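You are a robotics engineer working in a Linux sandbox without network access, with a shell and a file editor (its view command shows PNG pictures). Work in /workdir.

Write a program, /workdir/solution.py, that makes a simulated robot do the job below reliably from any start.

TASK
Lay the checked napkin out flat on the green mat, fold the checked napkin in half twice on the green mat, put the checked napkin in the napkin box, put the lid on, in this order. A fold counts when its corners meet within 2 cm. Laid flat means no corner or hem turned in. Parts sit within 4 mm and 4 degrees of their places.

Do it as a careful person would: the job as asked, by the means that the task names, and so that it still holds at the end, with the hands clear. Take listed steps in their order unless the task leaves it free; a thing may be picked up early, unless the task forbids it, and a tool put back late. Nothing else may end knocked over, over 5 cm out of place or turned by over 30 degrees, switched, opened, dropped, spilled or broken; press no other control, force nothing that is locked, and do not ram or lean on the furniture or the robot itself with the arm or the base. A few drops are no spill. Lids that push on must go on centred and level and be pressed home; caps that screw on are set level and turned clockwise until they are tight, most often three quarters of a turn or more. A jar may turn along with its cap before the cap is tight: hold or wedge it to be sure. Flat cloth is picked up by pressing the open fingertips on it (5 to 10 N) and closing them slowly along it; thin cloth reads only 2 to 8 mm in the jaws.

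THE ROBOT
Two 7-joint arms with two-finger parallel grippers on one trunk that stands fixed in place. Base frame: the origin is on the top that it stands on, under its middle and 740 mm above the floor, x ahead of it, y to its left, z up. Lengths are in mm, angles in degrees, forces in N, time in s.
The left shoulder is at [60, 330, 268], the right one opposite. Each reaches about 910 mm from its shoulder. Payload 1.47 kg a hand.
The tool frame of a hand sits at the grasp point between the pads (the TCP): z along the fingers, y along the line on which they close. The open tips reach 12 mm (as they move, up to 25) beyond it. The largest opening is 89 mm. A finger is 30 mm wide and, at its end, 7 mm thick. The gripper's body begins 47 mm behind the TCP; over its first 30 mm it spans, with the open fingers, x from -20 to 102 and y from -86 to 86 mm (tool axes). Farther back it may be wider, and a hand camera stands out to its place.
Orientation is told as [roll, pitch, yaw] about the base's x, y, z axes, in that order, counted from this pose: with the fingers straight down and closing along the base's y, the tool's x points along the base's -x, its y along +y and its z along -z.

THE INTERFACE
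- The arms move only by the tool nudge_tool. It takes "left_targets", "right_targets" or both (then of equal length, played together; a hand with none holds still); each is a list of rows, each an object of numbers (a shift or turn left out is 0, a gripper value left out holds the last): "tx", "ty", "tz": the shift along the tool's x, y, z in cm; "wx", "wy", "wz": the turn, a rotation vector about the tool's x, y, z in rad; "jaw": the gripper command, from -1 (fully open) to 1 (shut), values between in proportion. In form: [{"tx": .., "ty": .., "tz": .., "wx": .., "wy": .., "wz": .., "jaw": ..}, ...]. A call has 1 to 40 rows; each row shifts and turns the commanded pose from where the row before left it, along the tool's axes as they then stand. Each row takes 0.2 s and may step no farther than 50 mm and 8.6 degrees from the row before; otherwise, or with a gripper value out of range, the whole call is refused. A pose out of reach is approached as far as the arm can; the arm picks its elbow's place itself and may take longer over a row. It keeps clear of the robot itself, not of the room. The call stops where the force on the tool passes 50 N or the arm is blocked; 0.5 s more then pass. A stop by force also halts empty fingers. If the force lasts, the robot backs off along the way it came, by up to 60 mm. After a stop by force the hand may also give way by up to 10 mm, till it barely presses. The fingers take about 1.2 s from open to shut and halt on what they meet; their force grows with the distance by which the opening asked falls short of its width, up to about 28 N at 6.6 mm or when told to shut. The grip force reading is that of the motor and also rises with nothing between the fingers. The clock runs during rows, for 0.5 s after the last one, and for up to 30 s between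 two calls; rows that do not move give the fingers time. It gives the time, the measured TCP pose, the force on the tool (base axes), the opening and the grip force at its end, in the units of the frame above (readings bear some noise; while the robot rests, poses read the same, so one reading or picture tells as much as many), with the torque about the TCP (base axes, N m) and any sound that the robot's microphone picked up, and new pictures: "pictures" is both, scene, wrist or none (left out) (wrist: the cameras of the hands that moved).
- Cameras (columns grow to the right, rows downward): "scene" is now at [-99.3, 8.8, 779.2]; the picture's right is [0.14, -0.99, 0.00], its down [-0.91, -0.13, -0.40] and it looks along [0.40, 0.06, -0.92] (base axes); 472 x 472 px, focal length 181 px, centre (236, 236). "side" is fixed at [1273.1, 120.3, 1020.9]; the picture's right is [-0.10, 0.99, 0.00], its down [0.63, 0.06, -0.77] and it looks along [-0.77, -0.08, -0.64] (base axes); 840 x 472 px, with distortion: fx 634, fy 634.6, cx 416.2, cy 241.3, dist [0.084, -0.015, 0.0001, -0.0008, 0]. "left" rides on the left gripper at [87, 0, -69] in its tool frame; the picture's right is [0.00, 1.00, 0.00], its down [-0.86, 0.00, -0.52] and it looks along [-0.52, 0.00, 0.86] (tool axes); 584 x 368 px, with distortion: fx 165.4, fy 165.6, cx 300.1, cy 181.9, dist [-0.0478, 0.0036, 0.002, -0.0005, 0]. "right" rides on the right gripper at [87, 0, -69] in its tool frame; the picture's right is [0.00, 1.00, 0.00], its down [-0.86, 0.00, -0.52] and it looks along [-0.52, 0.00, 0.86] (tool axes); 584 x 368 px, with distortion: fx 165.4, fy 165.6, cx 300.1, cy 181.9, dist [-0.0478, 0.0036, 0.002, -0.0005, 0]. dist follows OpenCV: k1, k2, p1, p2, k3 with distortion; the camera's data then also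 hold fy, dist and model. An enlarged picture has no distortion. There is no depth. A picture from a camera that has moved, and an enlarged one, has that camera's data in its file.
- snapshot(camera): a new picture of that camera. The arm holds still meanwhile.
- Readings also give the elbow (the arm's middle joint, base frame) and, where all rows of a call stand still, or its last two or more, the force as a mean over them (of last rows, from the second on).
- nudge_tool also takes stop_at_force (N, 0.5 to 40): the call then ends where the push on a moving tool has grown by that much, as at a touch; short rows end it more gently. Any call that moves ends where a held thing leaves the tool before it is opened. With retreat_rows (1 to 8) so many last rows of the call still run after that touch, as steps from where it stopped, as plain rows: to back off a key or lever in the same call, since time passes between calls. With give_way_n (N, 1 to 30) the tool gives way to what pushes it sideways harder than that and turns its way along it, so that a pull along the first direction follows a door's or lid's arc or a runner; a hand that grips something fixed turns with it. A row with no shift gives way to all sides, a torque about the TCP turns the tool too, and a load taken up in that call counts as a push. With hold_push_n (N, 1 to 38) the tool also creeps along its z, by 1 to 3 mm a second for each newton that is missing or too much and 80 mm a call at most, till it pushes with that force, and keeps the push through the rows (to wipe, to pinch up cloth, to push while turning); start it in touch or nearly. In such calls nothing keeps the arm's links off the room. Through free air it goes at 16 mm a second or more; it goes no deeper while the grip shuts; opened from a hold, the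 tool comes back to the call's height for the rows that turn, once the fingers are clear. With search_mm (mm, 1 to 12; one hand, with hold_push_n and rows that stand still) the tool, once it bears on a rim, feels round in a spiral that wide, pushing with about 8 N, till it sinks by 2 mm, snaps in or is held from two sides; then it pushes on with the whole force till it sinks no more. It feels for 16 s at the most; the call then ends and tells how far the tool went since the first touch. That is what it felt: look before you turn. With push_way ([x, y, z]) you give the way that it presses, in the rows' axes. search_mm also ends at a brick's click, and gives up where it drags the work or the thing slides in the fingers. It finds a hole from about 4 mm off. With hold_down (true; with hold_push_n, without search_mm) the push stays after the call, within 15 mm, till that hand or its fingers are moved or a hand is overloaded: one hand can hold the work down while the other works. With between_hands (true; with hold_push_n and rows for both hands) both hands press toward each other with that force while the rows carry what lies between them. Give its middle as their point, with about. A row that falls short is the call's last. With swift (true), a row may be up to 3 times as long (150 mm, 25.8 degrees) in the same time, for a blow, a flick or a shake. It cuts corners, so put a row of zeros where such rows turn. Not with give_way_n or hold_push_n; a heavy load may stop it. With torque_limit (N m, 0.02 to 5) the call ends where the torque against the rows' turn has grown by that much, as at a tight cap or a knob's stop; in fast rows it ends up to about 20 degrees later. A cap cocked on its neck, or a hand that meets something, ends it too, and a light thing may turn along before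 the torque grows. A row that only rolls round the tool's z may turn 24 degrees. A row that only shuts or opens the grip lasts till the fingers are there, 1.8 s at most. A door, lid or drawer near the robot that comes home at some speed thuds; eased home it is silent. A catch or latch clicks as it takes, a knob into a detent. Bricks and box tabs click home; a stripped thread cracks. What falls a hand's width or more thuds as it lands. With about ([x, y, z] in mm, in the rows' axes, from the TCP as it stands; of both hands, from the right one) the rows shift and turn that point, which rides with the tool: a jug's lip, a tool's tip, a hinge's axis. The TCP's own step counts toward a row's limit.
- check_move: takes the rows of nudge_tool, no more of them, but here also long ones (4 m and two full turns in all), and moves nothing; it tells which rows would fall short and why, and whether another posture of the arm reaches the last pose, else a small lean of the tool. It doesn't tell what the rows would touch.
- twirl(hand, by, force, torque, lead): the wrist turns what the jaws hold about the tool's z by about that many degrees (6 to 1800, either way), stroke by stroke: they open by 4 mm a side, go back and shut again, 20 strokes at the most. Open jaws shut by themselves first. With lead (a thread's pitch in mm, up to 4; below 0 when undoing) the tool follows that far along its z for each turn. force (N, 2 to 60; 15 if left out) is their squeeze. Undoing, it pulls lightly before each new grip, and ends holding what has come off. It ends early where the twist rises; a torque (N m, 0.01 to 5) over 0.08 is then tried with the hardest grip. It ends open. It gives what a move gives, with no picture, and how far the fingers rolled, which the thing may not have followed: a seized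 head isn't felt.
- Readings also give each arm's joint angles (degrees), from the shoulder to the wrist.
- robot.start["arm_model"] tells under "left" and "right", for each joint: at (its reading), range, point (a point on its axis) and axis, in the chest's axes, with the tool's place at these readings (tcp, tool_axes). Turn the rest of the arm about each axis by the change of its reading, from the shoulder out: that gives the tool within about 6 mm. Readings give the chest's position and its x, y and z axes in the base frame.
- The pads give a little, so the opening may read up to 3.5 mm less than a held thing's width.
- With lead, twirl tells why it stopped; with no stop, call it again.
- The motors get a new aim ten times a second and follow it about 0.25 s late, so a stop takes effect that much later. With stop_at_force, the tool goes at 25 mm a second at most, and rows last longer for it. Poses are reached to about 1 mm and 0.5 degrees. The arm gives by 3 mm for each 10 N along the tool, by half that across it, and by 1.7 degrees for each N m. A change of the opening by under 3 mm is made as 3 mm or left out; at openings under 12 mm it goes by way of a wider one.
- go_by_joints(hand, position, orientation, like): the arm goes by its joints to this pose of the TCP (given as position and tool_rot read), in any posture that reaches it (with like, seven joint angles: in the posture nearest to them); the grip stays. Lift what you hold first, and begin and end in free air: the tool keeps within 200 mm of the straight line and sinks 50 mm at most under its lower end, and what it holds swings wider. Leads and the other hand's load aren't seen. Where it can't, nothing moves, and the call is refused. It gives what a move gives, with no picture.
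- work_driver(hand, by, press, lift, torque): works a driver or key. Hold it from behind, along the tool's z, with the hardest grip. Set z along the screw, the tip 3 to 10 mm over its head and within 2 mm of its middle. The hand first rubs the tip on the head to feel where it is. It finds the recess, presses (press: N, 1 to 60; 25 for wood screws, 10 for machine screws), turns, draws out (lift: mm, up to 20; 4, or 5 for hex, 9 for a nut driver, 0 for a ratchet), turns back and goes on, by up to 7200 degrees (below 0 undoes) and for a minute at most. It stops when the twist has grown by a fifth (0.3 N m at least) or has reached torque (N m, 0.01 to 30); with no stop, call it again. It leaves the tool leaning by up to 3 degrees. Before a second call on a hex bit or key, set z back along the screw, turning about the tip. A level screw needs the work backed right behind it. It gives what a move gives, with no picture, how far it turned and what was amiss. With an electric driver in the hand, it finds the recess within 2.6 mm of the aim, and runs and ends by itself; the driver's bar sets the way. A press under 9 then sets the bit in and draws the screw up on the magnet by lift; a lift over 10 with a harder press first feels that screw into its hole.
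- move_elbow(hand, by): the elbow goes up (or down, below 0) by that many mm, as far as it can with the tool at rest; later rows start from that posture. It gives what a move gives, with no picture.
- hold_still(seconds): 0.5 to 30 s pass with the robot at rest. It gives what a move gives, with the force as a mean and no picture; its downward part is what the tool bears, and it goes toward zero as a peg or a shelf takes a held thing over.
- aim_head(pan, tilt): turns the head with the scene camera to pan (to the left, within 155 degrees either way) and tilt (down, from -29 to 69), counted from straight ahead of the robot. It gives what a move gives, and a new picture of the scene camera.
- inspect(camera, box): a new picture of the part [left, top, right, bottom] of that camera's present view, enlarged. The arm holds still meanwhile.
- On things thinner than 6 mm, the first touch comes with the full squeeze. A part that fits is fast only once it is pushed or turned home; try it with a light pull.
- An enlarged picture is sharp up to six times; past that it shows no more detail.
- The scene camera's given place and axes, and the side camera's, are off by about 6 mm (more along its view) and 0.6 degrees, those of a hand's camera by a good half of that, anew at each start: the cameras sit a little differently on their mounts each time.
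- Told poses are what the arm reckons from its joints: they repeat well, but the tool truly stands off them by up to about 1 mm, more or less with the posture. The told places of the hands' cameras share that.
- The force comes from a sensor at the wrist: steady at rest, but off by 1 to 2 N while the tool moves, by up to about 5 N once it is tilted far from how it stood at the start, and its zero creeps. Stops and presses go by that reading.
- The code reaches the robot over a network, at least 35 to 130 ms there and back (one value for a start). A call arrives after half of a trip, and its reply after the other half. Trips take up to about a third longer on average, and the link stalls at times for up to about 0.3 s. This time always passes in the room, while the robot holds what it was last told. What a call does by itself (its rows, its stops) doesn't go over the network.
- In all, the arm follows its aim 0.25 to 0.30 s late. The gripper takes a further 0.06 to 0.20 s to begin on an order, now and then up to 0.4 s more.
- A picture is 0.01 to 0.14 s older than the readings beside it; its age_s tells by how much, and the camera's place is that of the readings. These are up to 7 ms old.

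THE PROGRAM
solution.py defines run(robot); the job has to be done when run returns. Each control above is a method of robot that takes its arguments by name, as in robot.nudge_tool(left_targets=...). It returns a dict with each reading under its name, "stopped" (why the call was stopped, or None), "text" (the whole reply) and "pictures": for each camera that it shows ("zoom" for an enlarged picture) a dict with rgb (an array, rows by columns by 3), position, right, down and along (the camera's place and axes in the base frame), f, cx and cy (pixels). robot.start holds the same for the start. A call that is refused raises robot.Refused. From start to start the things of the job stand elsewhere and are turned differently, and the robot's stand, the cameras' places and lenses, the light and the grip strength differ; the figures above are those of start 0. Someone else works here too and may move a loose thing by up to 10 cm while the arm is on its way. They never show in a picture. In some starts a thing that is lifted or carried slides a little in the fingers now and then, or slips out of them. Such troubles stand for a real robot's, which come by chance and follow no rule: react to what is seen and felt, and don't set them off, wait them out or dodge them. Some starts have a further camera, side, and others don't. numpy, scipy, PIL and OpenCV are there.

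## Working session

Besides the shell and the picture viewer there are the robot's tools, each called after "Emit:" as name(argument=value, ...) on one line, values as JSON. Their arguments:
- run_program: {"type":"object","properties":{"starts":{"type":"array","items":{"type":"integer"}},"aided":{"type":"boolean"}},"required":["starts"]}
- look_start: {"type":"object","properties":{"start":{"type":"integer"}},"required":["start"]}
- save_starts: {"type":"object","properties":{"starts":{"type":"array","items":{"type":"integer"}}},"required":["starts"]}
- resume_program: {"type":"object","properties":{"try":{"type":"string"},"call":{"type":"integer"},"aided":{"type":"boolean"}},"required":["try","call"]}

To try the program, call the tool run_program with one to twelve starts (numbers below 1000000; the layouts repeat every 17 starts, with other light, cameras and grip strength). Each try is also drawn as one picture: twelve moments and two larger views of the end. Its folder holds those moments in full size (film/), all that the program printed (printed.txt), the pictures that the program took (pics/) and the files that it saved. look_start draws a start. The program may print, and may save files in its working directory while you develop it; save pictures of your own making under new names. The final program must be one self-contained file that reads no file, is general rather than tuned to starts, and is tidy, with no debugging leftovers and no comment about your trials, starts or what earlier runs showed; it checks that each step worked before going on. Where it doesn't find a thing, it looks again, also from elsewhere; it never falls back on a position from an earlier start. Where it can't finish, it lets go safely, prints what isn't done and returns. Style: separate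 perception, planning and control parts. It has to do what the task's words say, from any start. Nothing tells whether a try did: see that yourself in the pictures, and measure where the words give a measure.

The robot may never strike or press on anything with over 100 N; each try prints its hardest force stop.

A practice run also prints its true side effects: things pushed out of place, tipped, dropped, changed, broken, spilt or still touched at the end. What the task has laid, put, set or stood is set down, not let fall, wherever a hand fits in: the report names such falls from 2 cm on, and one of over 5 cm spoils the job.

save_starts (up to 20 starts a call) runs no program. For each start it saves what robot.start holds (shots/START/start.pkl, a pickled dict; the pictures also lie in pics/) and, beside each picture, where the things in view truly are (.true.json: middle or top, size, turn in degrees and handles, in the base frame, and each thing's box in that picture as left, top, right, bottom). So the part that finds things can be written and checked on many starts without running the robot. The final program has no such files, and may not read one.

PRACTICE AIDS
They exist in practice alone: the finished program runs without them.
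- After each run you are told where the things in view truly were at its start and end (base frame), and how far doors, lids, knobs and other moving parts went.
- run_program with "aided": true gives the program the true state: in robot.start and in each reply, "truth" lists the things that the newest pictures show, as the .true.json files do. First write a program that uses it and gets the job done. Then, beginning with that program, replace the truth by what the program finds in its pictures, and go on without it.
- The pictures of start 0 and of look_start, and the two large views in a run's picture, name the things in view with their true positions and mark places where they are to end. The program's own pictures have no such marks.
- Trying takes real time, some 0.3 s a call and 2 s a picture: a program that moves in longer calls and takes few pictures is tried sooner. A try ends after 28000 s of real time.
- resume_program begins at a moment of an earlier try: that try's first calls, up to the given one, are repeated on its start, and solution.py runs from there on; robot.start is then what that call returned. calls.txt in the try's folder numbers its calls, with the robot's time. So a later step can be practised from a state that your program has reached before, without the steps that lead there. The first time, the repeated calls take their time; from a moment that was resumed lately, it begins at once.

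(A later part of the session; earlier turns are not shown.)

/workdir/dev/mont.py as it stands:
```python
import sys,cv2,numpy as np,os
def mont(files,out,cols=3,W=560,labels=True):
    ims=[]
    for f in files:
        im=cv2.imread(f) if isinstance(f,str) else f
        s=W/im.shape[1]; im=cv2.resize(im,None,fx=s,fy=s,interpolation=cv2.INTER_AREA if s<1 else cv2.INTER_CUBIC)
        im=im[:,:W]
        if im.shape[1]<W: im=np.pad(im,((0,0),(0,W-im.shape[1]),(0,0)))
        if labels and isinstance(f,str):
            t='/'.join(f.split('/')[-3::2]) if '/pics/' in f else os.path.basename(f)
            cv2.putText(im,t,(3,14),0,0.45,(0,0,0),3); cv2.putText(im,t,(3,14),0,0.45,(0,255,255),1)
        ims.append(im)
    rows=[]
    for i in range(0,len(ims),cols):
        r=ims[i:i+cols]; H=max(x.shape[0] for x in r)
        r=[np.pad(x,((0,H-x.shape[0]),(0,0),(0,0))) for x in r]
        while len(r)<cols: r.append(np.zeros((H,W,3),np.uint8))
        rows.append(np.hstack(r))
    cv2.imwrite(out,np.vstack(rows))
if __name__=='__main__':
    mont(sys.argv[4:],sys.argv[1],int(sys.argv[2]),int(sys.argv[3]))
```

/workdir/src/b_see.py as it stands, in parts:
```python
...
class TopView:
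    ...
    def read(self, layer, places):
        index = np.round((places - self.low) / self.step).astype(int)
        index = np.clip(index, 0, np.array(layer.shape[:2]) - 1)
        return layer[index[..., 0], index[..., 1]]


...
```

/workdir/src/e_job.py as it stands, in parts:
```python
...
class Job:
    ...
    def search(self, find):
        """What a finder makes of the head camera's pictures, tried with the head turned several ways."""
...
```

```bash
cd /workdir; grep -n "" runs/021_start7/log.txt | sed -n '95,175p' | cut -c1-260 | grep -v TRUE
```

```text
95:[72 201s c94.6] nudge 22  l:[300.5 478.6 258.8] [  -0.1    0.1 -179.9] F[-0.1, -0.3, -0.2] o25.6 g0 j[-3, -2, -30] r:[358.6 -93.3 108.9] [ -0.1  -0.1 -17.4] F[0.4, 0.4, 0.2] o25.9 g0 j[-9, -2, -123]
96:[73 208s c95.9] nudge 3  r:[358.7 -93.9  27.1] [ -0.1  -0.1 -17.5] F[0.3, 0.6, 1.2] o25.9 g0 j[-8, 2, -126]
97:[74 215s c96.9] nudge 2 {'hold_push_n': 5} r:[359.1 -93.   26.6] [  0.2  -0.1 -17.4] F[-0.6, 0.3, 5.6] o25.9 g0 j[-8, 3, -126]
98:[75 234s c100.2] nudge 5  r:[360.2 -92.5  26.5] [  0.1   0.1 -17.6] F[0.3, 0.5, 6.3] o2.0 g25 j[-8, 3, -126]
99:[76 260s c105.7] nudge 24  r:[ 390.8 -249.4  449.8] [  0.1  -0.4 179.9] F[0.7, 0.3, 0.0] o2.0 g25 j[2, 1, 13]
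100:[77 265s c106.9] nudge 3  r:[ 390.7 -249.3  449.7] [   0.1   -0.4 -180. ] F[0.6, 0.5, -0.1] o2.0 g25 j[2, 1, 13]
101:[78 290s c112.6] nudge 25  r:[389.2 200.   29.5] [   0.3   -0.1 -179.9] F[0.6, 0.4, 0.7] o2.0 g24 j[21, -19, 69]
102:[79 295s c113.6] nudge 2 {'hold_push_n': 3} r:[389.2 200.3  28.8] [   0.3   -0.2 -179.9] F[0.5, 0.2, 2.2] o2.0 g25 j[21, -19, 69]
103:[80 313s c116.9] nudge 9  r:[388.9 210.5  57.3] [   0.3   -0.2 -179.9] F[0.5, 0.4, 0.1] o25.9 g0 j[21, -18, 69]
104:[81 316s c119.6] nudge 10  l:[300.6 478.7 258.9] [   0.     0.1 -179.9] F[0.1, -0.2, -0.2] o88.7 g0 j[-3, -2, -30] r:[318.9  -0.8 368.7] [  -0.3   11.9 -180. ] F[0.4, 0.8, 0.1] o88.7 g0 j[21, -3, 52]
105:[82 318s c119.6] snaps  {'camera': 'right'}
107:[83 319s c119.6] inspe  {'camera': 'right', 'box': [163, 4, 438, 200]}
108:  NOTE STAGE unfold call 83
109:  NOTE flat? [212.7 350.9 332.5 272.8] stray 22.2 short 47.4 skew 189.0 area 259.7
110:  NOTE plan spread 39.0 380 turn 18 180 -360
111:[84 325s c123.7] nudge 15  l:[396.4 169.9 109.9] [ 0.2  0.2 72.7] F[0.2, 0.1, -0.3] o25.6 g0 j[11, 3, -84] r:[ 295.2 -137.6  108.9] [   0.1    0.1 -107.9] F[0.7, 0.5, 0.2] o25.6 g0 j[-2, -1, -32]
112:[85 329s c125.0] nudge 3  l:[396.5 169.7  27.2] [ 0.2  0.2 72.8] F[0.3, 0.4, -0.3] o25.6 g0 j[11, -2, -80] r:[ 295.7 -137.2   26.4] [   0.     0.  -107.9] F[0.8, 0.7, 1.4] o25.6 g0 j[-2, 0, -32]
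113:[86 333s c126.0] nudge 2 {'hold_push_n': 5} l:[396.9 169.4  26.4] [ 0.2  0.1 72.7] F[-1.8, 0.8, 7.4] o25.9 g0 j[11, -3, -80] r:[ 295.9 -137.1   26.3] [   0.1    0.1 -107.9] F[-0.2, -0.1, 4.6] o25.6 g0 j[-2, 0, -32]
114:[87 359s c133.2] nudge 5  l:[397.  169.3  25.7] [ 0.  -0.1 72.3] F[-1.2, 0.8, 6.1] o0.0 g2 j[11, -3, -80] r:[ 296.5 -137.    25.6] [  -0.2    0.3 -107.8] F[0.3, 1.3, 4.6] o0.0 g21 j[-3, 0, -34]
115:[88 364s c134.4] nudge 3  l:[397.  169.3  25.7] [ 0.  -0.1 72.3] F[-1.3, 0.9, 6.0] o0.0 g1 j[11, -3, -80] r:[ 296.5 -137.    25.6] [  -0.2    0.3 -107.8] F[0.3, 1.4, 4.7] o0.0 g21 j[-3, 0, -34]
116:  NOTE SETBACK the fingers are empty
117:[89 370s c136.5] nudge 2  l:[397.  169.3  26.4] [ 0.1 -0.1 72.4] F[0.7, 0.0, 1.8] o25.9 g0 j[11, -3, -80] r:[ 296.4 -136.8   26.4] [  -0.2    0.2 -107.8] F[0.3, 0.6, 2.5] o25.6 g0 j[-2, 0, -34]
118:[90 372s c137.8] nudge 3  l:[395.7 169.9 109.2] [ 0.  -0.1 72.4] F[0.1, 0.1, -0.1] o25.9 g0 j[12, 2, -84] r:[ 295.3 -138.2  109.1] [  -0.2    0.3 -107.8] F[-0.1, 0.5, -0.1] o25.9 g0 j[-2, -1, -33]
119:[91 375s c141.4] nudge 15  l:[299.2 481.6 258. ] [  0.2   0.3 179.7] F[0.3, -0.4, -0.3] o88.7 g0 j[-4, -3, -30] r:[320.1  -0.8 369.5] [ -0.1  12.1 180. ] F[0.6, 0.3, 0.2] o88.7 g0 j[24, -2, 52]
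120:[92 377s c141.4] snaps  {'camera': 'right'}
122:[93 378s c141.4] inspe  {'camera': 'right', 'box': [162, 5, 437, 200]}
123:  NOTE STAGE unfold call 93
124:  NOTE flat? [217.6 354.2 327.6 267.8] stray 22.2 short 44.6 skew 190.1 area 259.1
125:  NOTE plan spread 15.0 274 turn 60 0 -360
126:[94 384s c147.9] nudge 27  l:[528.8 -20.8 109.4] [ 0.1 -0.1 29.3] F[-0.2, 0.4, 0.1] o25.6 g0 j[21, -13, -105] r:[ 292.5 -156.9  109.9] [  -0.2   -0.2 -150.3] F[0.6, 0.4, 0.4] o25.9 g0 j[4, 2, 5]
127:[95 386s c149.2] nudge 3  l:[529.2 -20.8  27.4] [-0.1 -0.2 29.4] F[0.2, -0.1, 0.0] o25.6 g0 j[19, -17, -103] r:[ 292.  -156.8   27.2] [  -0.2   -0.3 -150.2] F[0.5, -0.1, -0.1] o25.9 g0 j[4, 2, 5]
128:[96 389s c150.2] nudge 2 {'hold_push_n': 5} l:[529.7 -20.9  26.2] [-0.2 -0.3 29.4] F[-0.9, 0.9, 4.8] o25.6 g0 j[19, -17, -103] r:[ 292.9 -156.3   26.1] [  -0.2   -0.1 -150.3] F[-0.2, -1.1, 7.1] o26.5 g0 j[4, 2, 6]
129:[97 408s c157.7] nudge 5  l:[530.4 -21.3  25.8] [-0.3 -0.3 29.3] F[0.0, 0.2, 3.7] o2.0 g10 j[19, -17, -103] r:[ 293.4 -155.3   25.6] [  -0.2    0.1 -150.3] F[0.0, 0.1, 7.4] o2.3 g3 j[5, 2, 6]
130:[98 412s c159.0] nudge 3  l:[530.4 -21.3  25.8] [-0.3 -0.3 29.3] F[0.0, 0.1, 4.1] o2.0 g10 j[19, -17, -103] r:[ 293.4 -155.3   25.6] [  -0.2    0.1 -150.3] F[0.1, 0.1, 7.2] o2.3 g3 j[5, 2, 6]
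131:  NOTE SETBACK the fingers are empty
132:[99 417s c160.9] nudge 2  l:[530.4 -21.4  26.3] [-0.1 -0.2 29.3] F[0.5, -0.2, 0.7] o25.9 g0 j[19, -17, -103] r:[ 293.3 -155.5   26. ] [  -0.2    0.1 -150.3] F[0.1, -0.2, 1.2] o26.5 g0 j[5, 2, 6]
133:[100 420s c162.3] nudge 3  l:[529.2 -20.8 108.1] [-0.2 -0.2 29.3] F[0.4, 0.1, -0.5] o25.9 g0 j[22, -14, -105] r:[ 291.4 -156.5  109.8] [  -0.2    0.1 -150.3] F[0.3, 0.2, -0.1] o26.5 g0 j[4, 3, 5]
134:[101 425s c168.3] nudge 27  l:[300.3 481.  258.6] [  0.1  -0.1 179.9] F[0.3, 0.2, -0.2] o88.7 g0 j[-5, -4, -29] r:[319.   -0.  369.2] [   0.1   12.1 -180. ] F[0.7, 0.3, 0.3] o88.4 g0 j[25, -2, 52]
135:[102 427s c168.3] snaps  {'camera': 'right'}
137:[103 427s c168.3] inspe  {'camera': 'right', 'box': [161, 5, 436, 200]}
138:  NOTE STAGE unfold call 103
139:  NOTE flat? [216.3 354.6 330.9 271.1] stray 22.6 short 47.4 skew 187.5 area 260.2
140:  NOTE plan spread 39.0 274 turn 62 0 -360
141:[104 433s c174.8] nudge 27  l:[518.8   2.7 107.1] [ 0.2  0.1 28. ] F[-0.1, 0.4, -0.1] o26.5 g0 j[18, -10, -110] r:[ 276.3 -125.6  109.4] [   0.1    0.1 -152.1] F[0.2, 0.3, 0.4] o25.6 g0 j[11, 6, 11]
142:[105 435s c176.1] nudge 3  l:[519.3   2.8  25.8] [ 0.1  0.1 28.1] F[-0.2, -0.1, 2.6] o26.5 g0 j[16, -14, -107] r:[ 276.4 -125.9   26.6] [   0.1    0.  -152.1] F[0.3, 0.0, 0.4] o25.6 g0 j[13, 3, 13]
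143:[106 438s c177.2] nudge 2 {'hold_push_n': 5} l:[519.6   2.5  25.8] [-0.1 -0.1 28.1] F[-0.7, 0.5, 5.1] o26.5 g0 j[16, -14, -107] r:[ 276.9 -125.    26.3] [   0.1    0.1 -152.1] F[-1.6, -1.2, 9.7] o25.6 g0 j[13, 3, 14]
144:[107 494s c189.4] nudge 5  l:[519.7   2.9  25.5] [ 0.   0.  27.9] F[0.2, 0.0, 3.2] o3.2 g4 j[16, -14, -107] r:[ 277.7 -124.6   25.9] [   0.1    0.  -152.2] F[0.4, 0.2, 4.9] o2.0 g26 j[13, 3, 14]
145:[108 504s c190.7] nudge 3  l:[519.7   2.9  25.5] [ 0.   0.  27.9] F[0.0, -0.1, 3.2] o3.2 g4 j[16, -14, -107] r:[ 277.7 -124.6   25.9] [   0.1    0.  -152.2] F[0.2, 0.4, 4.8] o2.0 g25 j[13, 3, 14]
146:  NOTE SETBACK the fingers are empty
147:[109 517s c192.6] nudge 2  l:[519.8   1.9  25.9] [-0.2 -0.2 27.9] F[-0.4, -0.1, 4.5] o25.9 g0 j[16, -14, -107] r:[ 277.7 -124.6   26.4] [   0.1   -0.2 -152.2] F[0.1, 0.4, 1.4] o25.9 g0 j[13, 3, 14]
148:[110 521s c193.8] nudge 3  l:[518.8   3.1 109.2] [-0.1 -0.1 27.9] F[0.1, 0.6, -0.7] o26.5 g0 j[19, -11, -109] r:[ 276.1 -125.8  110.6] [   0.1    0.  -152.2] F[0.5, 0.3, 0.4] o25.9 g0 j[12, 7, 11]
149:[111 529s c199.9] nudge 27  l:[301.8 481.5 260.5] [  0.1  -0.2 179.5] F[0.2, -0.2, -0.6] o88.4 g0 j[-6, -4, -29] r:[320.   -0.  370.2] [  0.1  11.9 180. ] F[0.6, 0.2, 0.4] o88.7 g0 j[27, -1, 51]
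150:[112 532s c199.9] snaps  {'camera': 'right'}
152:[113 533s c199.9] inspe  {'camera': 'right', 'box': [161, 5, 436, 200]}
153:  NOTE STAGE unfold call 113
154:  NOTE flat? [214.1 358.4 332.4 269.5] stray 22.4 short 47.8 skew 185.2 area 259.6
155:  NOTE plan spread 15.0 274 turn 63 0 -360
156:[114 541s c206.6] nudge 28  l:[535.4 -19.4 108.6] [ 0.2  0.  27.2] F[-0.1, 0.2, -0.1] o25.6 g0 j[19, -12, -109] r:[ 290.4 -147.9  110.3] [   0.     0.  -152.8] F[0.4, 0.1, 0.2] o26.5 g0 j[10, 6, 7]
157:[115 543s c207.9] nudge 3  l:[535.9 -19.3  26.1] [ 0.2  0.  27.3] F[1.1, 0.2, 1.5] o25.6 g0 j[17, -15, -107] r:[ 289.9 -148.    27.2] [   0.    -0.1 -152.7] F[0.2, 0.1, 0.0] o26.5 g0 j[11, 3, 9]
158:[116 547s c208.9] nudge 2 {'hold_push_n': 5} l:[536.3 -19.7  26. ] [ 0.  -0.1 27.3] F[-1.2, 1.0, 6.1] o25.6 g0 j[17, -15, -107] r:[ 290.  -147.7   26.3] [   0.     0.  -152.8] F[-0.7, -0.6, 6.5] o26.5 g0 j[12, 3, 9]
159:[117 601s c221.2] nudge 5  l:[536.8 -20.5  25.5] [-0.1  0.2 27.3] F[0.3, -0.6, 4.7] o2.0 g5 j[17, -15, -107] r:[ 290.3 -147.3   26. ] [   0.2    0.  -152.8] F[0.2, 0.9, 4.2] o2.3 g3 j[12, 3, 10]
160:[118 607s c222.5] nudge 3  l:[536.8 -20.5  25.5] [-0.1  0.2 27.3] F[0.3, -0.6, 4.6] o2.0 g5 j[17, -15, -107] r:[ 290.3 -147.3   26. ] [   0.2    0.  -152.8] F[0.2, 0.9, 4.1] o2.3 g2 j[12, 3, 10]
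161:  NOTE SETBACK the fingers are empty
162:[119 618s c224.3] nudge 2  l:[536.6 -20.4  26.3] [-0.1  0.2 27.3] F[0.0, 0.2, 0.6] o25.9 g0 j[17, -15, -107] r:[ 291.3 -147.3   26.2] [   0.2    0.1 -152.4] F[0.5, 0.5, 6.0] o25.2 g0 j[12, 3, 9]
163:[120 623s c225.6] nudge 3  l:[535.3 -18.9 107.6] [ 0.1  0.3 27.3] F[-0.3, 0.3, -0.8] o25.9 g0 j[20, -12, -109] r:[ 290.  -147.6  109.7] [   0.2    0.1 -152.3] F[0.6, 0.8, 0.4] o25.6 g0 j[10, 6, 6]
164:[121 630s c231.9] nudge 28  l:[301.3 480.8 259.8] [ -0.2  -0.5 179.9] F[0.1, 0.0, -0.3] o88.7 g0 j[-6, -4, -28] r:[320.3   0.6 370. ] [   0.3   11.7 -179.7] F[0.4, 0.7, 0.1] o88.7 g0 j[28, 0, 50]
165:[122 631s c231.9] snaps  {'camera': 'right'}
167:[123 632s c231.9] inspe  {'camera': 'right', 'box': [161, 5, 436, 200]}
168:  NOTE STAGE unfold call 123
169:  NOTE flat? [207.6 351.9 335.2 273.6] stray 23.5 short 49.6 skew 177.8 area 261.0
170:  NOTE plan spread 15.0 274 turn 63 0 -360
171:[124 641s c238.6] nudge 28  l:[539.5 -28.5 107.8] [ 0.1  0.4 26.8] F[0.2, -0.3, -0.1] o25.6 g0 j[19, -12, -109] r:[ 294.9 -154.1  109.9] [   0.1    0.1 -152.9] F[0.3, 0.5, 0.3] o25.6 g0 j[10, 6, 5]
172:[125 644s c239.8] nudge 3  l:[539.4 -28.3  26.2] [ 0.   0.4 26.9] F[-0.2, 0.4, 1.4] o25.6 g0 j[17, -15, -107] r:[ 294.6 -153.8   26.9] [   0.1    0.  -152.9] F[0.4, 0.3, 0.1] o25.6 g0 j[12, 3, 8]
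173:[126 649s c240.9] nudge 2 {'hold_push_n': 5} l:[539.5 -28.4  26.1] [ 0.   0.3 27. ] F[-0.5, 0.9, 5.0] o25.6 g0 j[17, -15, -107] r:[ 295.3 -152.9   26.3] [   0.     0.1 -152.9] F[-1.2, -0.9, 8.3] o25.6 g1 j[12, 3, 8]
174:[127 685s c248.1] nudge 5  l:[539.7 -29.   25.7] [ 0.  -0.1 26.9] F[-0.1, -0.2, 3.6] o2.0 g10 j[17, -16, -107] r:[ 296.9 -152.4   25.8] [   0.     0.2 -153. ] F[1.1, -1.1, 10.7] o1.6 g25 j[12, 3, 8]
175:[128 708s c251.8] nudge 15  l:[168.8 137.9 333.2] [-0.1 -0.2 89.5] F[0.0, -0.6, -0.1] o1.6 g9 j[21, 18, -55] r:[ 169.2 -137.8  334.4] [ -0.4  -0.1 -90.2] F[0.6, 1.2, 0.0] o1.6 g25 j[6, 5, -36]
```

```bash
cd /workdir; grep -n -B1 -A3 "hold_push" runs/020_start7/log.txt | cut -c1-260 | grep -v TRUE | head -70; grep -n "def pinch" -A22 dev/ctl0.py | head -80
```

```text
92-[67 164s c99.4] nudge 3  r:[358.5 -94.7  26.9] [ -0.1   0.  -17.2] F[0.0, 0.3, 1.3] o29.5 g0 j[-11, 3, -127]
93:[68 167s c100.5] nudge 2 {'hold_push_n': 5} r:[358.8 -94.4  26.6] [  0.1   0.  -17.1] F[-0.4, 0.0, 4.2] o29.5 g0 j[-11, 4, -127]
94:[69 176s c102.3] nudge 1 {'hold_push_n': 5} r:[359.5 -93.9  26.5] [  0.2   0.  -17.2] F[0.9, 0.9, 4.0] o2.0 g25 j[-11, 4, -127]
95-[70 209s c107.8] nudge 24  r:[ 388.5 -248.8  450.3] [   0.4    0.  -179.9] F[0.2, 0.7, -0.2] o2.0 g25 j[0, 0, 14]
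96-[71 214s c109.0] nudge 3  r:[ 388.8 -248.8  449.5] [  0.4   0.  179.8] F[0.5, 0.4, -0.3] o2.0 g25 j[0, 0, 14]
97-[72 239s c114.7] nudge 25  r:[390.2 199.9  28.8] [  0.4   0.2 179.8] F[0.7, 0.2, 0.0] o2.0 g24 j[19, -18, 69]
98:[73 244s c115.8] nudge 2 {'hold_push_n': 3} r:[389.9 200.2  27.3] [  0.3   0.2 179.9] F[0.4, -0.3, 3.0] o2.0 g25 j[19, -18, 69]
99:[74 251s c117.6] nudge 3 {'hold_push_n': 3} r:[389.  199.5  26.3] [  0.2   0.2 179.9] F[0.4, 0.0, 2.8] o29.5 g0 j[19, -18, 69]
100:[75 255s c118.7] nudge 2 {'hold_push_n': 3} r:[389.4 209.3  26.1] [  0.3   0.2 179.8] F[1.0, -0.3, 3.0] o29.5 g0 j[18, -18, 69]
101-[76 258s c120.0] nudge 3  r:[388.9 209.3  54.6] [  0.3   0.2 179.9] F[0.6, 0.4, -0.1] o29.5 g0 j[19, -17, 68]
102-[77 261s c122.6] nudge 10  l:[300.7 479.5 259.5] [  0.1   0.1 179.8] F[0.0, 0.1, -0.2] o88.7 g0 j[-3, -2, -30] r:[321.1  -1.  369.7] [  -0.2   11.7 -180. ] F[0.8, 0.3, 0.5] o88.7 g0 j[19, -4, 53]
103-[78 263s c122.6] snaps  {'camera': 'right'}
--
110-[81 272s c127.7] nudge 3  l:[386.8 194.6  26.6] [ 0.3 -0.1 93.8] F[0.2, 0.1, -0.4] o29.5 g0 j[13, -2, -62] r:[ 406.9 -126.    26.6] [ -0.1   0.2 -86.3] F[0.9, 0.8, 1.4] o30.1 g1 j[-5, 2, -65]
111:[82 276s c128.8] nudge 2 {'hold_push_n': 5} l:[387.8 194.2  25.8] [ 0.  -0.1 93.8] F[-1.3, 0.7, 6.7] o30.1 g0 j[13, -2, -62] r:[ 406.8 -125.7   26.4] [ -0.1   0.1 -86.3] F[-0.1, -0.2, 4.6] o30.1 g1 j[-5, 2, -65]
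112:[83 302s c134.4] nudge 1 {'hold_push_n': 5} l:[387.8 193.9  25.4] [ 0.   0.  93.6] F[-0.6, 0.8, 4.9] o0.0 g0 j[13, -2, -62] r:[ 407.9 -124.9   29. ] [ -0.1   0.2 -86.2] F[0.2, 1.0, 4.1] o1.6 g25 j[-5, 2, -65]
113-  NOTE SETBACK the fingers are empty
114-[84 318s c137.9] nudge 14  l:[299.  481.1 258.6] [  -0.1    0.2 -179.8] F[-0.3, 0.4, -0.3] o0.0 g0 j[-5, -3, -29]
115-[85 324s c139.3] nudge 3  r:[406.7 -91.3  35.2] [ -0.1   0.  -86.3] F[0.4, 0.1, 0.2] o1.6 g25 j[-3, 1, -60]
--
125-[91 351s c151.7] nudge 3  l:[343.6 210.2  26.5] [  0.2   0.1 105.5] F[0.0, 0.3, -0.2] o30.1 g0 j[14, 3, -54] r:[413.9 -41.7  27.8] [  0.    0.1 -74.8] F[-0.6, -0.3, 4.9] o30.8 g0 j[1, 0, -66]
126:[92 354s c152.7] nudge 2 {'hold_push_n': 5} l:[344.8 210.1  25.5] [ -0.2   0.2 105.6] F[-0.1, 1.7, 6.4] o30.4 g0 j[14, 2, -53] r:[413.9 -41.7  27.8] [  0.1   0.1 -74.7] F[-0.7, -0.2, 5.3] o30.8 g0 j[1, 0, -66]
127:[93 366s c154.8] nudge 1 {'hold_push_n': 5} l:[344.7 209.8  25.3] [ -0.1   0.2 105.3] F[0.4, -0.6, 4.2] o0.0 g19 j[14, 2, -54] r:[413.7 -42.2  27.3] [ -0.1   0.1 -74.7] F[0.1, 0.2, 4.3] o1.6 g26 j[1, 0, -66]
128-  NOTE SETBACK the fingers are empty
129-[94 381s c158.0] nudge 12  l:[298.8 480.  260.5] [   0.1    0.  -179.9] F[0.1, -0.3, -0.4] o0.0 g18 j[-6, -4, -28]
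130-[95 385s c159.0] nudge 2  r:[413.  -42.   35.4] [  0.2  -0.1 -74.7] F[0.2, 0.6, 0.3] o1.6 g24 j[1, -1, -65]
--
140-[101 406s c169.5] nudge 3  l:[370.3 188.5  26.5] [ 0.2 -0.1 98.2] F[0.2, -0.1, -0.1] o29.5 g0 j[13, -1, -57] r:[ 414.2 -114.9   27.1] [ -0.1  -0.1 -81.8] F[0.4, -0.1, 1.4] o30.8 g0 j[-5, 2, -68]
141:[102 410s c170.6] nudge 2 {'hold_push_n': 5} l:[370.4 188.1  25.9] [ 0.   0.  98.2] F[-1.5, 0.9, 7.6] o30.1 g0 j[13, -1, -56] r:[ 415.  -114.5   26.4] [  0.1  -0.1 -81.8] F[-0.2, -0.6, 4.6] o30.8 g0 j[-5, 2, -68]
142:[103 423s c172.7] nudge 1 {'hold_push_n': 5} l:[370.9 187.9  25.6] [ 0.1  0.1 98.2] F[0.3, -0.8, 3.5] o0.0 g20 j[13, -1, -57] r:[ 416.4 -113.2   29.6] [  0.6  -0.1 -81.6] F[0.7, 1.7, 6.7] o2.3 g25 j[-5, 2, -68]
143-  NOTE SETBACK the fingers are empty
144-[104 435s c176.1] nudge 13  l:[298.5 480.2 259.2] [  -0.4   -0.1 -179.8] F[0.2, 0.3, -0.3] o0.0 g20 j[-6, -5, -27]
145-[105 441s c177.1] nudge 2  r:[414.2 -91.   34.5] [ -0.5   0.  -81.8] F[0.1, -0.1, 0.2] o2.0 g25 j[-3, 2, -66]
--
155-[111 460s c187.7] nudge 3  l:[367.  189.9  26.7] [  0.2  -0.3 103.1] F[0.3, 0.3, 0.1] o29.5 g0 j[13, -1, -52] r:[433.1 -98.9  26.7] [ -0.5  -0.2 -77.3] F[0.5, -0.1, 3.0] o30.1 g0 j[-5, 3, -73]
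156:[112 466s c188.8] nudge 2 {'hold_push_n': 5} l:[367.8 189.7  26. ] [  0.1  -0.2 103.1] F[-1.7, 1.0, 7.2] o30.1 g0 j[13, -1, -52] r:[433.1 -98.8  26.6] [ -0.2  -0.2 -77.4] F[0.4, -0.6, 4.4] o30.1 g0 j[-5, 3, -73]
157:[113 485s c190.7] nudge 1 {'hold_push_n': 5} l:[367.8 189.7  25.8] [  0.   -0.1 103. ] F[-0.3, -0.8, 4.2] o1.6 g25 j[13, -1, -52] r:[432.5 -98.   26.5] [ -0.6   0.  -77.3] F[0.7, 0.6, 4.5] o1.6 g25 j[-5, 3, -73]
158-[114 513s c194.3] nudge 15  l:[193.7 177.  328.4] [ 0.1 -0.3 90. ] F[0.1, 0.0, -0.3] o1.6 g25 j[12, 10, -56] r:[ 193.9 -117.5  328.3] [  0.    0.1 -90. ] F[0.2, 0.4, 0.3] o1.6 g25 j[9, 6, -40]
159-[115 541s c198.1] nudge 15 {'stop_at_force': 2.5} l:[193.8 221.  328.2] [ 0.1 -0.2 90.1] F[0.3, -1.8, -0.7] o1.6 g25 j[7, 6, -61] r:[ 194.4 -161.7  328.4] [  0.   -0.2 -89.9] F[0.2, 2.1, -0.1] o1.6 g25 j[5, 4, -44]
160-    ! stopped in row 15 (right hand): the force on the tool changed by as much as was asked; the commanded pose now lies on the row's line, as far along as the tool got
--
167:[119 583s c204.4] nudge 2 {'hold_push_n': 3} l:[530.9 217.7  27.8] [-0.2  0.2 90.1] F[0.2, -1.8, 0.7] o1.6 g25 j[-2, 2, -78] r:[ 529.8 -158.3   27.6] [  0.   -0.2 -89.9] F[0.7, 1.6, 0.6] o1.6 g25 j[-9, 6, -75]
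168:[120 593s c206.9] nudge 3 {'hold_push_n': 3} l:[531.5 217.5  26.2] [-0.4  0.3 90.1] F[-0.7, 0.1, 3.0] o30.1 g0 j[-2, 2, -78] r:[ 530.  -158.9   26.5] [  0.   0. -90.] F[1.3, 0.7, 2.6] o29.5 g0 j[-9, 7, -75]
169:[121 599s c208.3] nudge 4 {'hold_push_n': 3} l:[555.9 217.2  25.8] [-0.4  0.4 90.1] F[-1.1, 0.1, 4.0] o30.4 g0 j[-2, 2, -79] r:[ 554.6 -159.    26.6] [ -0.2   0.  -89.9] F[-0.5, 0.6, 3.6] o30.1 g0 j[-9, 7, -76]
170-[122 602s c209.6] nudge 3  l:[555.9 217.6  53.9] [-0.3  0.3 90.1] F[0.2, -0.2, -0.1] o30.1 g0 j[-2, 2, -78] r:[ 554.5 -159.6   56.1] [  0.   -0.1 -89.9] F[0.7, 0.6, 0.6] o29.5 g0 j[-9, 6, -75]
171-[123 607s c213.1] nudge 14  l:[302.2 480.4 262.5] [ -0.2  -0.1 179.9] F[0.3, 0.0, -0.1] o88.4 g0 j[-14, -10, -22] r:[319.   -0.1 370.1] [ -0.2  12.1 179.8] F[0.7, 0.3, 0.2] o88.7 g0 j[13, -6, 55]
172-[124 608s c213.1] snaps  {'camera': 'right'}
--
179-[127 616s c218.0] nudge 3  l:[388.2  61.8  27.7] [  0.1  -0.5 123.8] F[0.2, -0.1, -0.3] o30.1 g0 j[17, -9, -11] r:[ 546.7 -170.    27.8] [ -0.1  -0.1 124.2] F[0.5, 0.2, 0.5] o30.4 g0 j[-6, 5, 71]
180:[128 620s c219.1] nudge 2 {'hold_push_n': 5} l:[388.6  61.2  25.9] [  0.1  -0.4 123.8] F[-1.0, 1.2, 6.4] o30.1 g0 j[17, -9, -10] r:[ 547.4 -169.3   26.4] [ -0.2  -0.1 124.3] F[-1.0, 0.0, 5.4] o30.4 g1 j[-6, 5, 71]
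181:[129 645s c224.7] nudge 1 {'hold_push_n': 5} l:[389.   61.2  25.6] [  0.   -0.2 124. ] F[-0.3, 0.3, 5.9] o2.0 g25 j[17, -9, -10] r:[ 547.6 -169.6   26.3] [ -0.5  -0.1 124.2] F[0.3, -0.2, 3.9] o2.3 g4 j[-6, 5, 71]
182-  NOTE SETBACK the fingers are empty
183-[130 656s c227.2] nudge 14  r:[ 473.1 -262.4  153.5] [ -0.1  -0.1 140.9] F[0.5, 0.5, 0.2] o0.0 g21 j[-10, -1, 49]
184-    ! stopped in row 7 (right hand): the held thing left the tool; the commanded pose is now the measured one
--
195-[137 679s c239.6] nudge 3  r:[ 452.9 -176.5   27.4] [  0.1   0.  -22.4] F[0.2, 0.4, 0.4] o29.5 g0 j[-21, 11, -144]
196:[138 683s c240.6] nudge 2 {'hold_push_n': 5} r:[ 453.3 -175.9   26.2] [  0.2  -0.1 -22.4] F[0.4, 0.4, 3.9] o30.1 g0 j[-21, 11, -144]
197:[139 704s c246.3] nudge 1 {'hold_push_n': 5} r:[ 453.4 -175.4   26. ] [  0.2  -0.2 -22. ] F[-0.5, 1.2, 4.8] o2.3 g4 j[-20, 11, -144]
198-  NOTE SETBACK the fingers are empty
199-[140 710s c248.0] nudge 1  l:[299.6 479.5 262.7] [   0.1    0.  -180. ] F[0.3, 0.2, -0.5] o30.1 g0 j[-14, -9, -22] r:[ 453.6 -175.4   26.3] [  0.1  -0.2 -22. ] F[0.7, 0.6, 1.3] o30.4 g0 j[-21, 11, -144]
200-[141 717s c253.0] nudge 22  l:[299.6 479.6 262.5] [   0.1    0.  -180. ] F[0.1, -0.1, -0.7] o88.4 g0 j[-14, -9, -22] r:[320.2   0.2 368.9] [ -0.1  12.1 179.5] F[0.4, 0.7, 0.3] o88.7 g0 j[16, -5, 55]
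--
208-[145 725s c257.9] nudge 3  l:[573.6 147.6  29. ] [   0.    -0.1 -110.3] F[-0.2, 0.3, -0.1] o30.1 g0 j[16, -13, 98] r:[ 453.3 -175.3   26.2] [  -0.1   -0.1 -110.7] F[0.6, 0.5, 0.8] o30.1 g0 j[-13, 6, -53]
209:[146 729s c259.0] nudge 2 {'hold_push_n': 5} l:[573.8 147.7  26.4] [   0.1   -0.1 -110.3] F[-0.2, 0.3, 2.2] o30.4 g0 j[15, -13, 98] r:[ 453.5 -175.    26.1] [  -0.1   -0.1 -110.6] F[-0.5, 0.1, 5.1] o30.4 g1 j[-13, 6, -53]
210:[147 755s c264.6] nudge 1 {'hold_push_n': 5} l:[574.8 147.1  26.3] [   0.2   -0.3 -110.4] F[-0.6, 0.1, 4.8] o3.2 g3 j[16, -12, 98] r:[ 453.6 -175.    25.9] [   0.     0.1 -110.5] F[-0.3, 0.2, 5.4] o2.0 g3 j[-13, 7, -53]
211-  NOTE SETBACK the fingers are empty
212-[148 762s c266.5] nudge 1  l:[574.9 147.1  26.7] [   0.    -0.2 -110.3] F[0.1, 0.4, 0.4] o29.5 g0 j[15, -12, 98] r:[ 453.5 -175.    26.3] [   0.     0.1 -110.5] F[0.7, 0.5, 1.0] o30.1 g0 j[-13, 7, -53]
213-[149 768s c269.8] nudge 13  l:[298.4 477.9 259.9] [ -0.4  -0.1 180. ] F[0.2, -0.2, -0.2] o88.7 g0 j[-14, -10, -22] r:[320.6   1.3 370.7] [  0.2  12.1 179.8] F[0.6, 0.7, 0.3] o88.7 g0 j[16, -5, 55]
--
221-[153 778s c275.9] nudge 3  l:[543.2 102.4  26.3] [  -0.4    0.2 -157.2] F[0.7, -0.2, 2.9] o30.4 g0 j[16, -14, 58] r:[371.8  29.8  28. ] [   0.    -0.1 -157.6] F[0.4, 0.5, 0.5] o30.1 g0 j[9, -6, 31]
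87:    def pinch(s,o=40,f=5,**hands):
88-        # hands: name=(xy,yaw)
89-        s.go(**{h:(P(xy,max(90,s.aim[h][2]),y),o) for h,(xy,y) in hands.items()})
90-        s.go(**{h:[P(xy,45,y),P(xy,tipz(o)+3,y)] for h,(xy,y) in hands.items()})
91-        s.go(**{h:[None]*2 for h in hands},kw=dict(hold_push_n=f),tag='press')
92-        s.go(**{h:[(None,j) for j in list(np.arange(o-10,0,-10))+[0]] for h in hands},kw=dict(hold_push_n=f),tag='close')
93-        s.go(**{h:(s.at(h,dz=2),0) for h in hands},kw=dict(pictures='wrist'))
94-    def parklid(s):
95-        m=np.array(s.mat); lid=s.lid; c=lid['centre']
96-        y=s.yawfor('right',c,lid['yaw'],90,prefer=-180)
97-        s.go(right=(P(c,250,y),70),left=P([250,430],250,-150))
98-        s.go(right=[P(c,100,y),P(c,tipz(45)+25,y)])
99-        s.go(right=(None,0),kw=dict(pictures='wrist'))
100-        t=m[:2]+[125,-440]; y2=90*round(y/90)
101-        s.go(right=[P(c,80,y),P(t,80,y2),P(t,tipz(45)+26,y2)],step=25,kw=dict(pictures='wrist'))
102-        s.go(right=(None,70)); s.go(right=P(t,250,y2),kw=dict(pictures='wrist'))
103-def boot(robot):
104-    b=Bot(robot); b.look(); b.mat=b.thing('green mat')['top']; b.lid=b.thing('bow lid'); b.box=b.thing('napkin box'); return b
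105-def project(p,Q):
106-    d=np.asarray(Q,float)-np.array(p['position'])
107-    z=d@np.array(p['along']); z=np.where(z>1,z,np.nan)
108-    return np.stack([p['f']*(d@np.array(p['right']))/z+p['cx'],p['f']*(d@np.array(p['down']))/z+p['cy']],-1)
109-def topview(p,c,hx=240,hy=330,z=0):
--
142:def pinch2(b,o=30,f=5,seq=(0,),**hands):
143-    b.go(**{h:(P(xy,max(90,b.aim[h][2]),y),o) for h,(xy,y) in hands.items()})
144-    b.go(**{h:[P(xy,45,y),P(xy,tipz(o)+1.5,y)] for h,(xy,y) in hands.items()})
145-    b.go(**{h:[None]*2 for h in hands},kw=dict(hold_push_n=f,pictures='wrist'),tag='press')
146-    b.go(**{h:[(None,j) for j in seq] for h in hands},kw=dict(hold_push_n=f,pictures='wrist'),tag='close')
147-def ends(C,near=True):
148-    i=np.argsort(C[:,0]*(1 if near else -1)); a=C[i[:2]]; z=C[i[2:]]
149-    return a[np.argsort(-a[:,1])][:,:2],z[np.argsort(-z[:,1])][:,:2]
150-def side(b,h,xy,z=10):
151-    pass
152-def close_view(b,h):
153-    return b.look(h,[210,150,390,270])
154-def peek(b,h,xy,w=70):
155-    pic=b.look(h); uv=project(pic,[xy[0],xy[1],5]); r=(np.array([xy[0],xy[1],5])-pic['position'])@pic['along']; k=max(w*165/r,20)
156-    return b.look(h,[int(uv[0]-k),int(uv[1]-k*0.6),int(uv[0]+k),int(uv[1]+k*0.6)])
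157-def check(b,L):
158-    args={}
159-    for k,h in enumerate(HANDS):
160-        rows=[]; p=b.aim[h]
161-        for w in L:
162-            q=w[k]; R=RofP(p); t=R.T@(q-p)[:3]/10; r=Rot.from_matrix(R.T@RofP(q)).as_rotvec()
163-            rows.append({k:float(v) for k,v in zip(('tx','ty','tz','wx','wy','wz'),[*t,*r])}); p=q
164-        args[h+'_targets']=rows
```

```bash
cd /workdir; cat > dev/pinches.py <<'E'
import sys,re,glob
for f in sorted(glob.glob(f'runs/{sys.argv[1]}_start*/log.txt')):
    L=open(f).read().split('\n'); print(f); plan=''
    for i,l in enumerate(L):
        if 'NOTE plan' in l: plan=l[12:]
        if "hold_push_n': 5" in l or "hold_push_n': 7" in l:
            n=L[i+1]
            if 'nudge' not in n: continue
            t=float(re.search(r' c([\d.]+)\]',n).group(1))-float(re.search(r' c([\d.]+)\]',l).group(1))
            print('  ',n.split()[0],plan[:22].ljust(22),'%.1fs'%t,re.findall(r'(\w):\[([^\]]*)\].*?F\[[^\]]*, ([-\d.]+)\] o([\d.]+) g(\d+)',n))
E
python3 dev/pinches.py 021
```

```text
runs/021_start0/log.txt
   [75 hang                   7.5s [('r', ' 297.7 -218.2   26.5', '5.7', '3.6', '9')]
   [87 spread 39.0 380 turn 1 7.3s [('l', '320.3 151.9  27.1', '5.1', '3.6', '8'), ('r', ' 269.2 -133.4   26.1', '4.9', '0.3', '0')]
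   [97 spread 39.0 379 turn 1 8.2s [('l', '322.7 151.3  26.8', '3.3', '2.3', '5'), ('r', ' 269.7 -132.9   26.2', '6.9', '0.7', '2')]
   [107 spread 39.0 274 turn - 7.5s [('l', '302.1 168.1  26.7', '6.0', '6.3', '14'), ('r', '343.4 -83.1  26.4', '7.5', '0.3', '28')]
   [117 spread 39.0 380 turn 9 7.5s [('l', '327.  177.9  26.2', '3.9', '1.3', '0'), ('r', ' 277.  -134.2   26.3', '4.5', '0.3', '0')]
   [127 spread 39.0 380 turn 9 7.3s [('l', '328.1 180.5  25.8', '5.5', '0.0', '23'), ('r', ' 276.6 -134.1   26.6', '3.6', '1.3', '2')]
   [137 spread 39.0 380 turn 9 7.9s [('l', '325.  181.2  26.4', '4.0', '2.0', '0'), ('r', ' 277.8 -133.8   26.3', '7.6', '1.7', '1')]
   [147 spread 39.0 380 turn 8 7.4s [('l', '323.4 187.   26.1', '5.5', '0.0', '0'), ('r', ' 277.3 -134.8   26.3', '5.0', '1.3', '2')]
   [157 hang                   7.3s [('r', ' 283.4 -144.4   25.8', '11.2', '3.3', '4')]
   [167 spread 39.0 380 turn 8 7.6s [('l', '324.8 167.2  26.3', '3.0', '1.3', '0'), ('r', ' 282.  -139.9   26. ', '4.1', '1.3', '0')]
runs/021_start12/log.txt
   [75 hang                   7.1s [('r', '187.5   3.9  27.9', '3.1', '2.8', '7')]
   [85 hang                   7.8s [('r', '289.4   0.7  29.6', '6.5', '3.7', '10')]
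   [97 spread 39.0 274 turn 1 12.4s [('l', '213.5  75.4  26.5', '3.6', '0.0', '1'), ('r', '381.1  17.9  26.6', '5.4', '2.1', '8')]
   [107 spread 39.0 274 turn 2 7.5s [('l', '216.6  82.6  26.4', '2.7', '0.0', '22'), ('r', '380.8  18.6  26.5', '4.4', '2.3', '3')]
   [117 spread 39.0 274 turn - 4.6s [('l', '211.2  83.2  26.6', '4.8', '1.6', '28'), ('r', '379.6  15.5  26.1', '4.0', '2.1', '28')]
   [129 spread 39.0 274 turn - 8.7s [('l', '188.  -67.4  27. ', '5.6', '6.0', '22'), ('r', '450.9 -30.4  26.2', '4.7', '2.1', '28')]
   [141 spread 15.0 274 turn - 7.2s [('l', '447.3 162.8  26.1', '5.3', '2.1', '11'), ('r', ' 459.1 -118.1   25.8', '6.8', '2.3', '3')]
   [151 spread 15.0 274 turn - 21.3s [('l', '441.4 162.7  25.9', '6.1', '2.1', '10'), ('r', ' 451.2 -122.5   26.2', '4.2', '2.3', '4')]
   [161 spread 39.0 274 turn - 12.4s [('l', '428.5 158.2  25.9', '4.8', '0.7', '1'), ('r', ' 442.8 -122.5   26.1', '5.5', '2.1', '28')]
   [171 hang                   12.0s [('r', '449.7 153.2  26. ', '3.1', '0.0', '1')]
runs/021_start14/log.txt
runs/021_start15/log.txt
   [75 hang                   7.7s [('r', ' 492.5 -243.2   26. ', '4.6', '2.0', '28')]
   [87 spread 39.0 380 turn 4 8.1s [('l', '425.   70.7  25.8', '4.7', '0.0', '22'), ('r', ' 406.1 -268.6   26.1', '4.9', '1.6', '2')]
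   [97 spread 39.0 274 turn 4 7.5s [('l', ' 512.  -146.4   26.5', '4.1', '2.4', '4'), ('r', ' 388.6 -273.1   25.8', '5.0', '2.4', '6')]
   [107 spread 39.0 274 turn 4 7.5s [('l', ' 514.8 -145.3   26.5', '4.2', '2.4', '6'), ('r', ' 390.3 -272.6   26. ', '4.3', '2.4', '3')]
   [117 spread 39.0 274 turn 4 7.3s [('l', ' 517.8 -151.5   26.6', '4.7', '2.8', '3'), ('r', ' 392.  -274.4   26. ', '5.2', '2.8', '4')]
   [127 spread 39.0 274 turn 4 7.0s [('l', ' 517.1 -152.1   26.3', '3.9', '2.8', '4'), ('r', ' 393.  -276.5   25.9', '5.5', '2.8', '4')]
   [137 spread 39.0 274 turn 4 7.5s [('l', ' 522.  -152.8   26.6', '3.1', '2.4', '3'), ('r', ' 397.6 -278.    26. ', '5.5', '2.4', '6')]
   [147 spread 39.0 274 turn 4 7.7s [('l', ' 524.9 -153.    26.6', '3.7', '2.4', '4'), ('r', ' 398.6 -279.5   26.1', '5.0', '2.4', '4')]
   [157 hang                   7.6s [('r', '423.7  58.1  25.9', '3.9', '1.6', '28')]
   [169 spread 39.0 375 turn - 7.3s [('l', '414.4  70.9  26. ', '3.9', '1.6', '28'), ('r', ' 422.  -213.    26.1', '5.3', '2.4', '3')]
runs/021_start3/log.txt
runs/021_start4/log.txt
   [75 hang                   3.3s [('r', '227.6 -51.6  26.2', '5.2', '1.9', '28')]
   [87 spread 39.0 380 turn 1 7.3s [('l', '293.5 205.2  26.4', '2.8', '1.1', '1'), ('r', ' 230.7 -133.    26. ', '14.1', '1.1', '0')]
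   [97 spread 15.0 274 turn 4 7.6s [('l', '427.4  39.4  26.1', '4.5', '1.5', '28'), ('r', ' 226.5 -154.    26. ', '4.6', '1.1', '1')]
   [107 spread 15.0 274 turn 4 9.2s [('l', '431.6  41.   26.1', '4.1', '1.5', '28'), ('r', ' 225.4 -152.3   26.3', '3.2', '0.8', '0')]
   [117 spread 15.0 274 turn 4 7.6s [('l', '431.8  38.4  25.9', '5.4', '1.9', '6'), ('r', ' 224.7 -151.8   26.1', '3.4', '0.0', '20')]
   [127 spread 15.0 274 turn 4 12.4s [('l', '434.2  34.8  26. ', '6.0', '1.5', '28'), ('r', ' 224.  -152.4   27.1', '0.0', '0.0', '0')]
   [137 spread 15.0 274 turn 4 7.2s [('l', '437.6  32.5  26. ', '3.0', '1.9', '6'), ('r', ' 231.4 -158.3   25.9', '17.9', '0.8', '0')]
   [147 spread 15.0 274 turn 4 7.3s [('l', '442.   30.9  25.9', '5.1', '1.5', '28'), ('r', ' 236.  -157.5   26.1', '6.9', '0.4', '0')]
   [157 hang                   7.2s [('r', ' 240.8 -147.5   26.1', '2.5', '1.9', '5')]
   [167 spread 15.0 274 turn 4 7.3s [('l', '448.   23.8  26.1', '3.5', '2.3', '3'), ('r', ' 237.3 -158.2   26. ', '6.4', '0.0', '0')]
runs/021_start7/log.txt
   [75 hang                   3.3s [('r', '360.2 -92.5  26.5', '6.3', '2.0', '25')]
   [87 spread 39.0 380 turn 1 7.2s [('l', '397.  169.3  25.7', '6.1', '0.0', '2'), ('r', ' 296.5 -137.    25.6', '4.6', '0.0', '21')]
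   [97 spread 15.0 274 turn 6 7.5s [('l', '530.4 -21.3  25.8', '3.7', '2.0', '10'), ('r', ' 293.4 -155.3   25.6', '7.4', '2.3', '3')]
   [107 spread 39.0 274 turn 6 12.2s [('l', '519.7   2.9  25.5', '3.2', '3.2', '4'), ('r', ' 277.7 -124.6   25.9', '4.9', '2.0', '26')]
   [117 spread 15.0 274 turn 6 12.3s [('l', '536.8 -20.5  25.5', '4.7', '2.0', '5'), ('r', ' 290.3 -147.3   26. ', '4.2', '2.3', '3')]
   [127 spread 15.0 274 turn 6 7.2s [('l', '539.7 -29.   25.7', '3.6', '2.0', '10'), ('r', ' 296.9 -152.4   25.8', '10.7', '1.6', '25')]
   [151 hang                   7.8s [('r', ' 255.1 -131.5   25.6', '12.6', '0.7', '0')]
   [161 spread 39.0 274 turn 7 7.4s [('l', '306.7 139.7  26.3', '4.5', '3.6', '4'), ('r', ' 273.1 -144.9   25.9', '4.7', '2.0', '10')]
runs/021_start9/log.txt
   [75 hang                   3.1s [('l', ' 366.1 -105.9   28.7', '6.9', '3.5', '28')]
   [87 spread 39.0 380 turn 9 7.5s [('l', '386.3  74.4  26.2', '6.0', '2.4', '3'), ('r', ' 338.6 -218.7   27.9', '2.9', '1.9', '28')]
   [97 spread 39.0 380 turn 9 12.0s [('l', '384.3  76.9  26.4', '3.9', '2.4', '3'), ('r', ' 337.  -214.    27.2', '4.2', '1.6', '28')]
   [107 spread 39.0 380 turn 8 7.7s [('l', '384.6  77.   26.4', '3.8', '2.4', '4'), ('r', ' 340.7 -217.2   27.6', '4.8', '1.6', '28')]
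   [117 spread 39.0 380 turn 8 7.0s [('l', '384.3  77.7  26.2', '3.9', '2.4', '3'), ('r', ' 342.3 -220.    27.9', '2.3', '1.6', '28')]
   [127 spread 39.0 380 turn 8 3.3s [('l', '387.3  78.6  26.3', '4.2', '1.9', '28'), ('r', ' 344.4 -221.3   27.8', '2.6', '1.6', '28')]
   [141 spread 39.0 274 turn 5 3.5s [('l', '258.9 200.   27. ', '8.9', '2.4', '28'), ('r', '407.5 -11.7  26.8', '5.7', '1.9', '28')]
   [153 spread 15.0 274 turn - 7.1s [('l', '496.2 152.2  26.4', '5.5', '2.7', '4'), ('r', ' 517.8 -131.9   26.9', '5.8', '4.3', '9')]
   [163 hang                   7.4s [('l', ' 504.6 -113.2   26.3', '4.1', '1.1', '8')]
   [175 spread 39.0 380 turn 9 7.3s [('l', '371.5 153.7  27. ', '4.6', '4.3', '8'), ('r', ' 372.7 -196.4   26.2', '5.3', '2.7', '3')]
```

```bash
cd /workdir; python3 dev/mont.py v/m.png 4 400 runs/021_start0/top_02.png runs/021_start4/top_02.png runs/021_start7/top_02.png runs/021_start9/top_02.png runs/021_start12/top_01.png runs/021_start12/top_03.png runs/021_start15/top_02.png runs/021_start15/top_04.png runs/021_start7/top_07.png runs/021_start9/top_08.png runs/021_start12/top_07.png runs/021_start12/top_10.png
```

```text
(no output)
```

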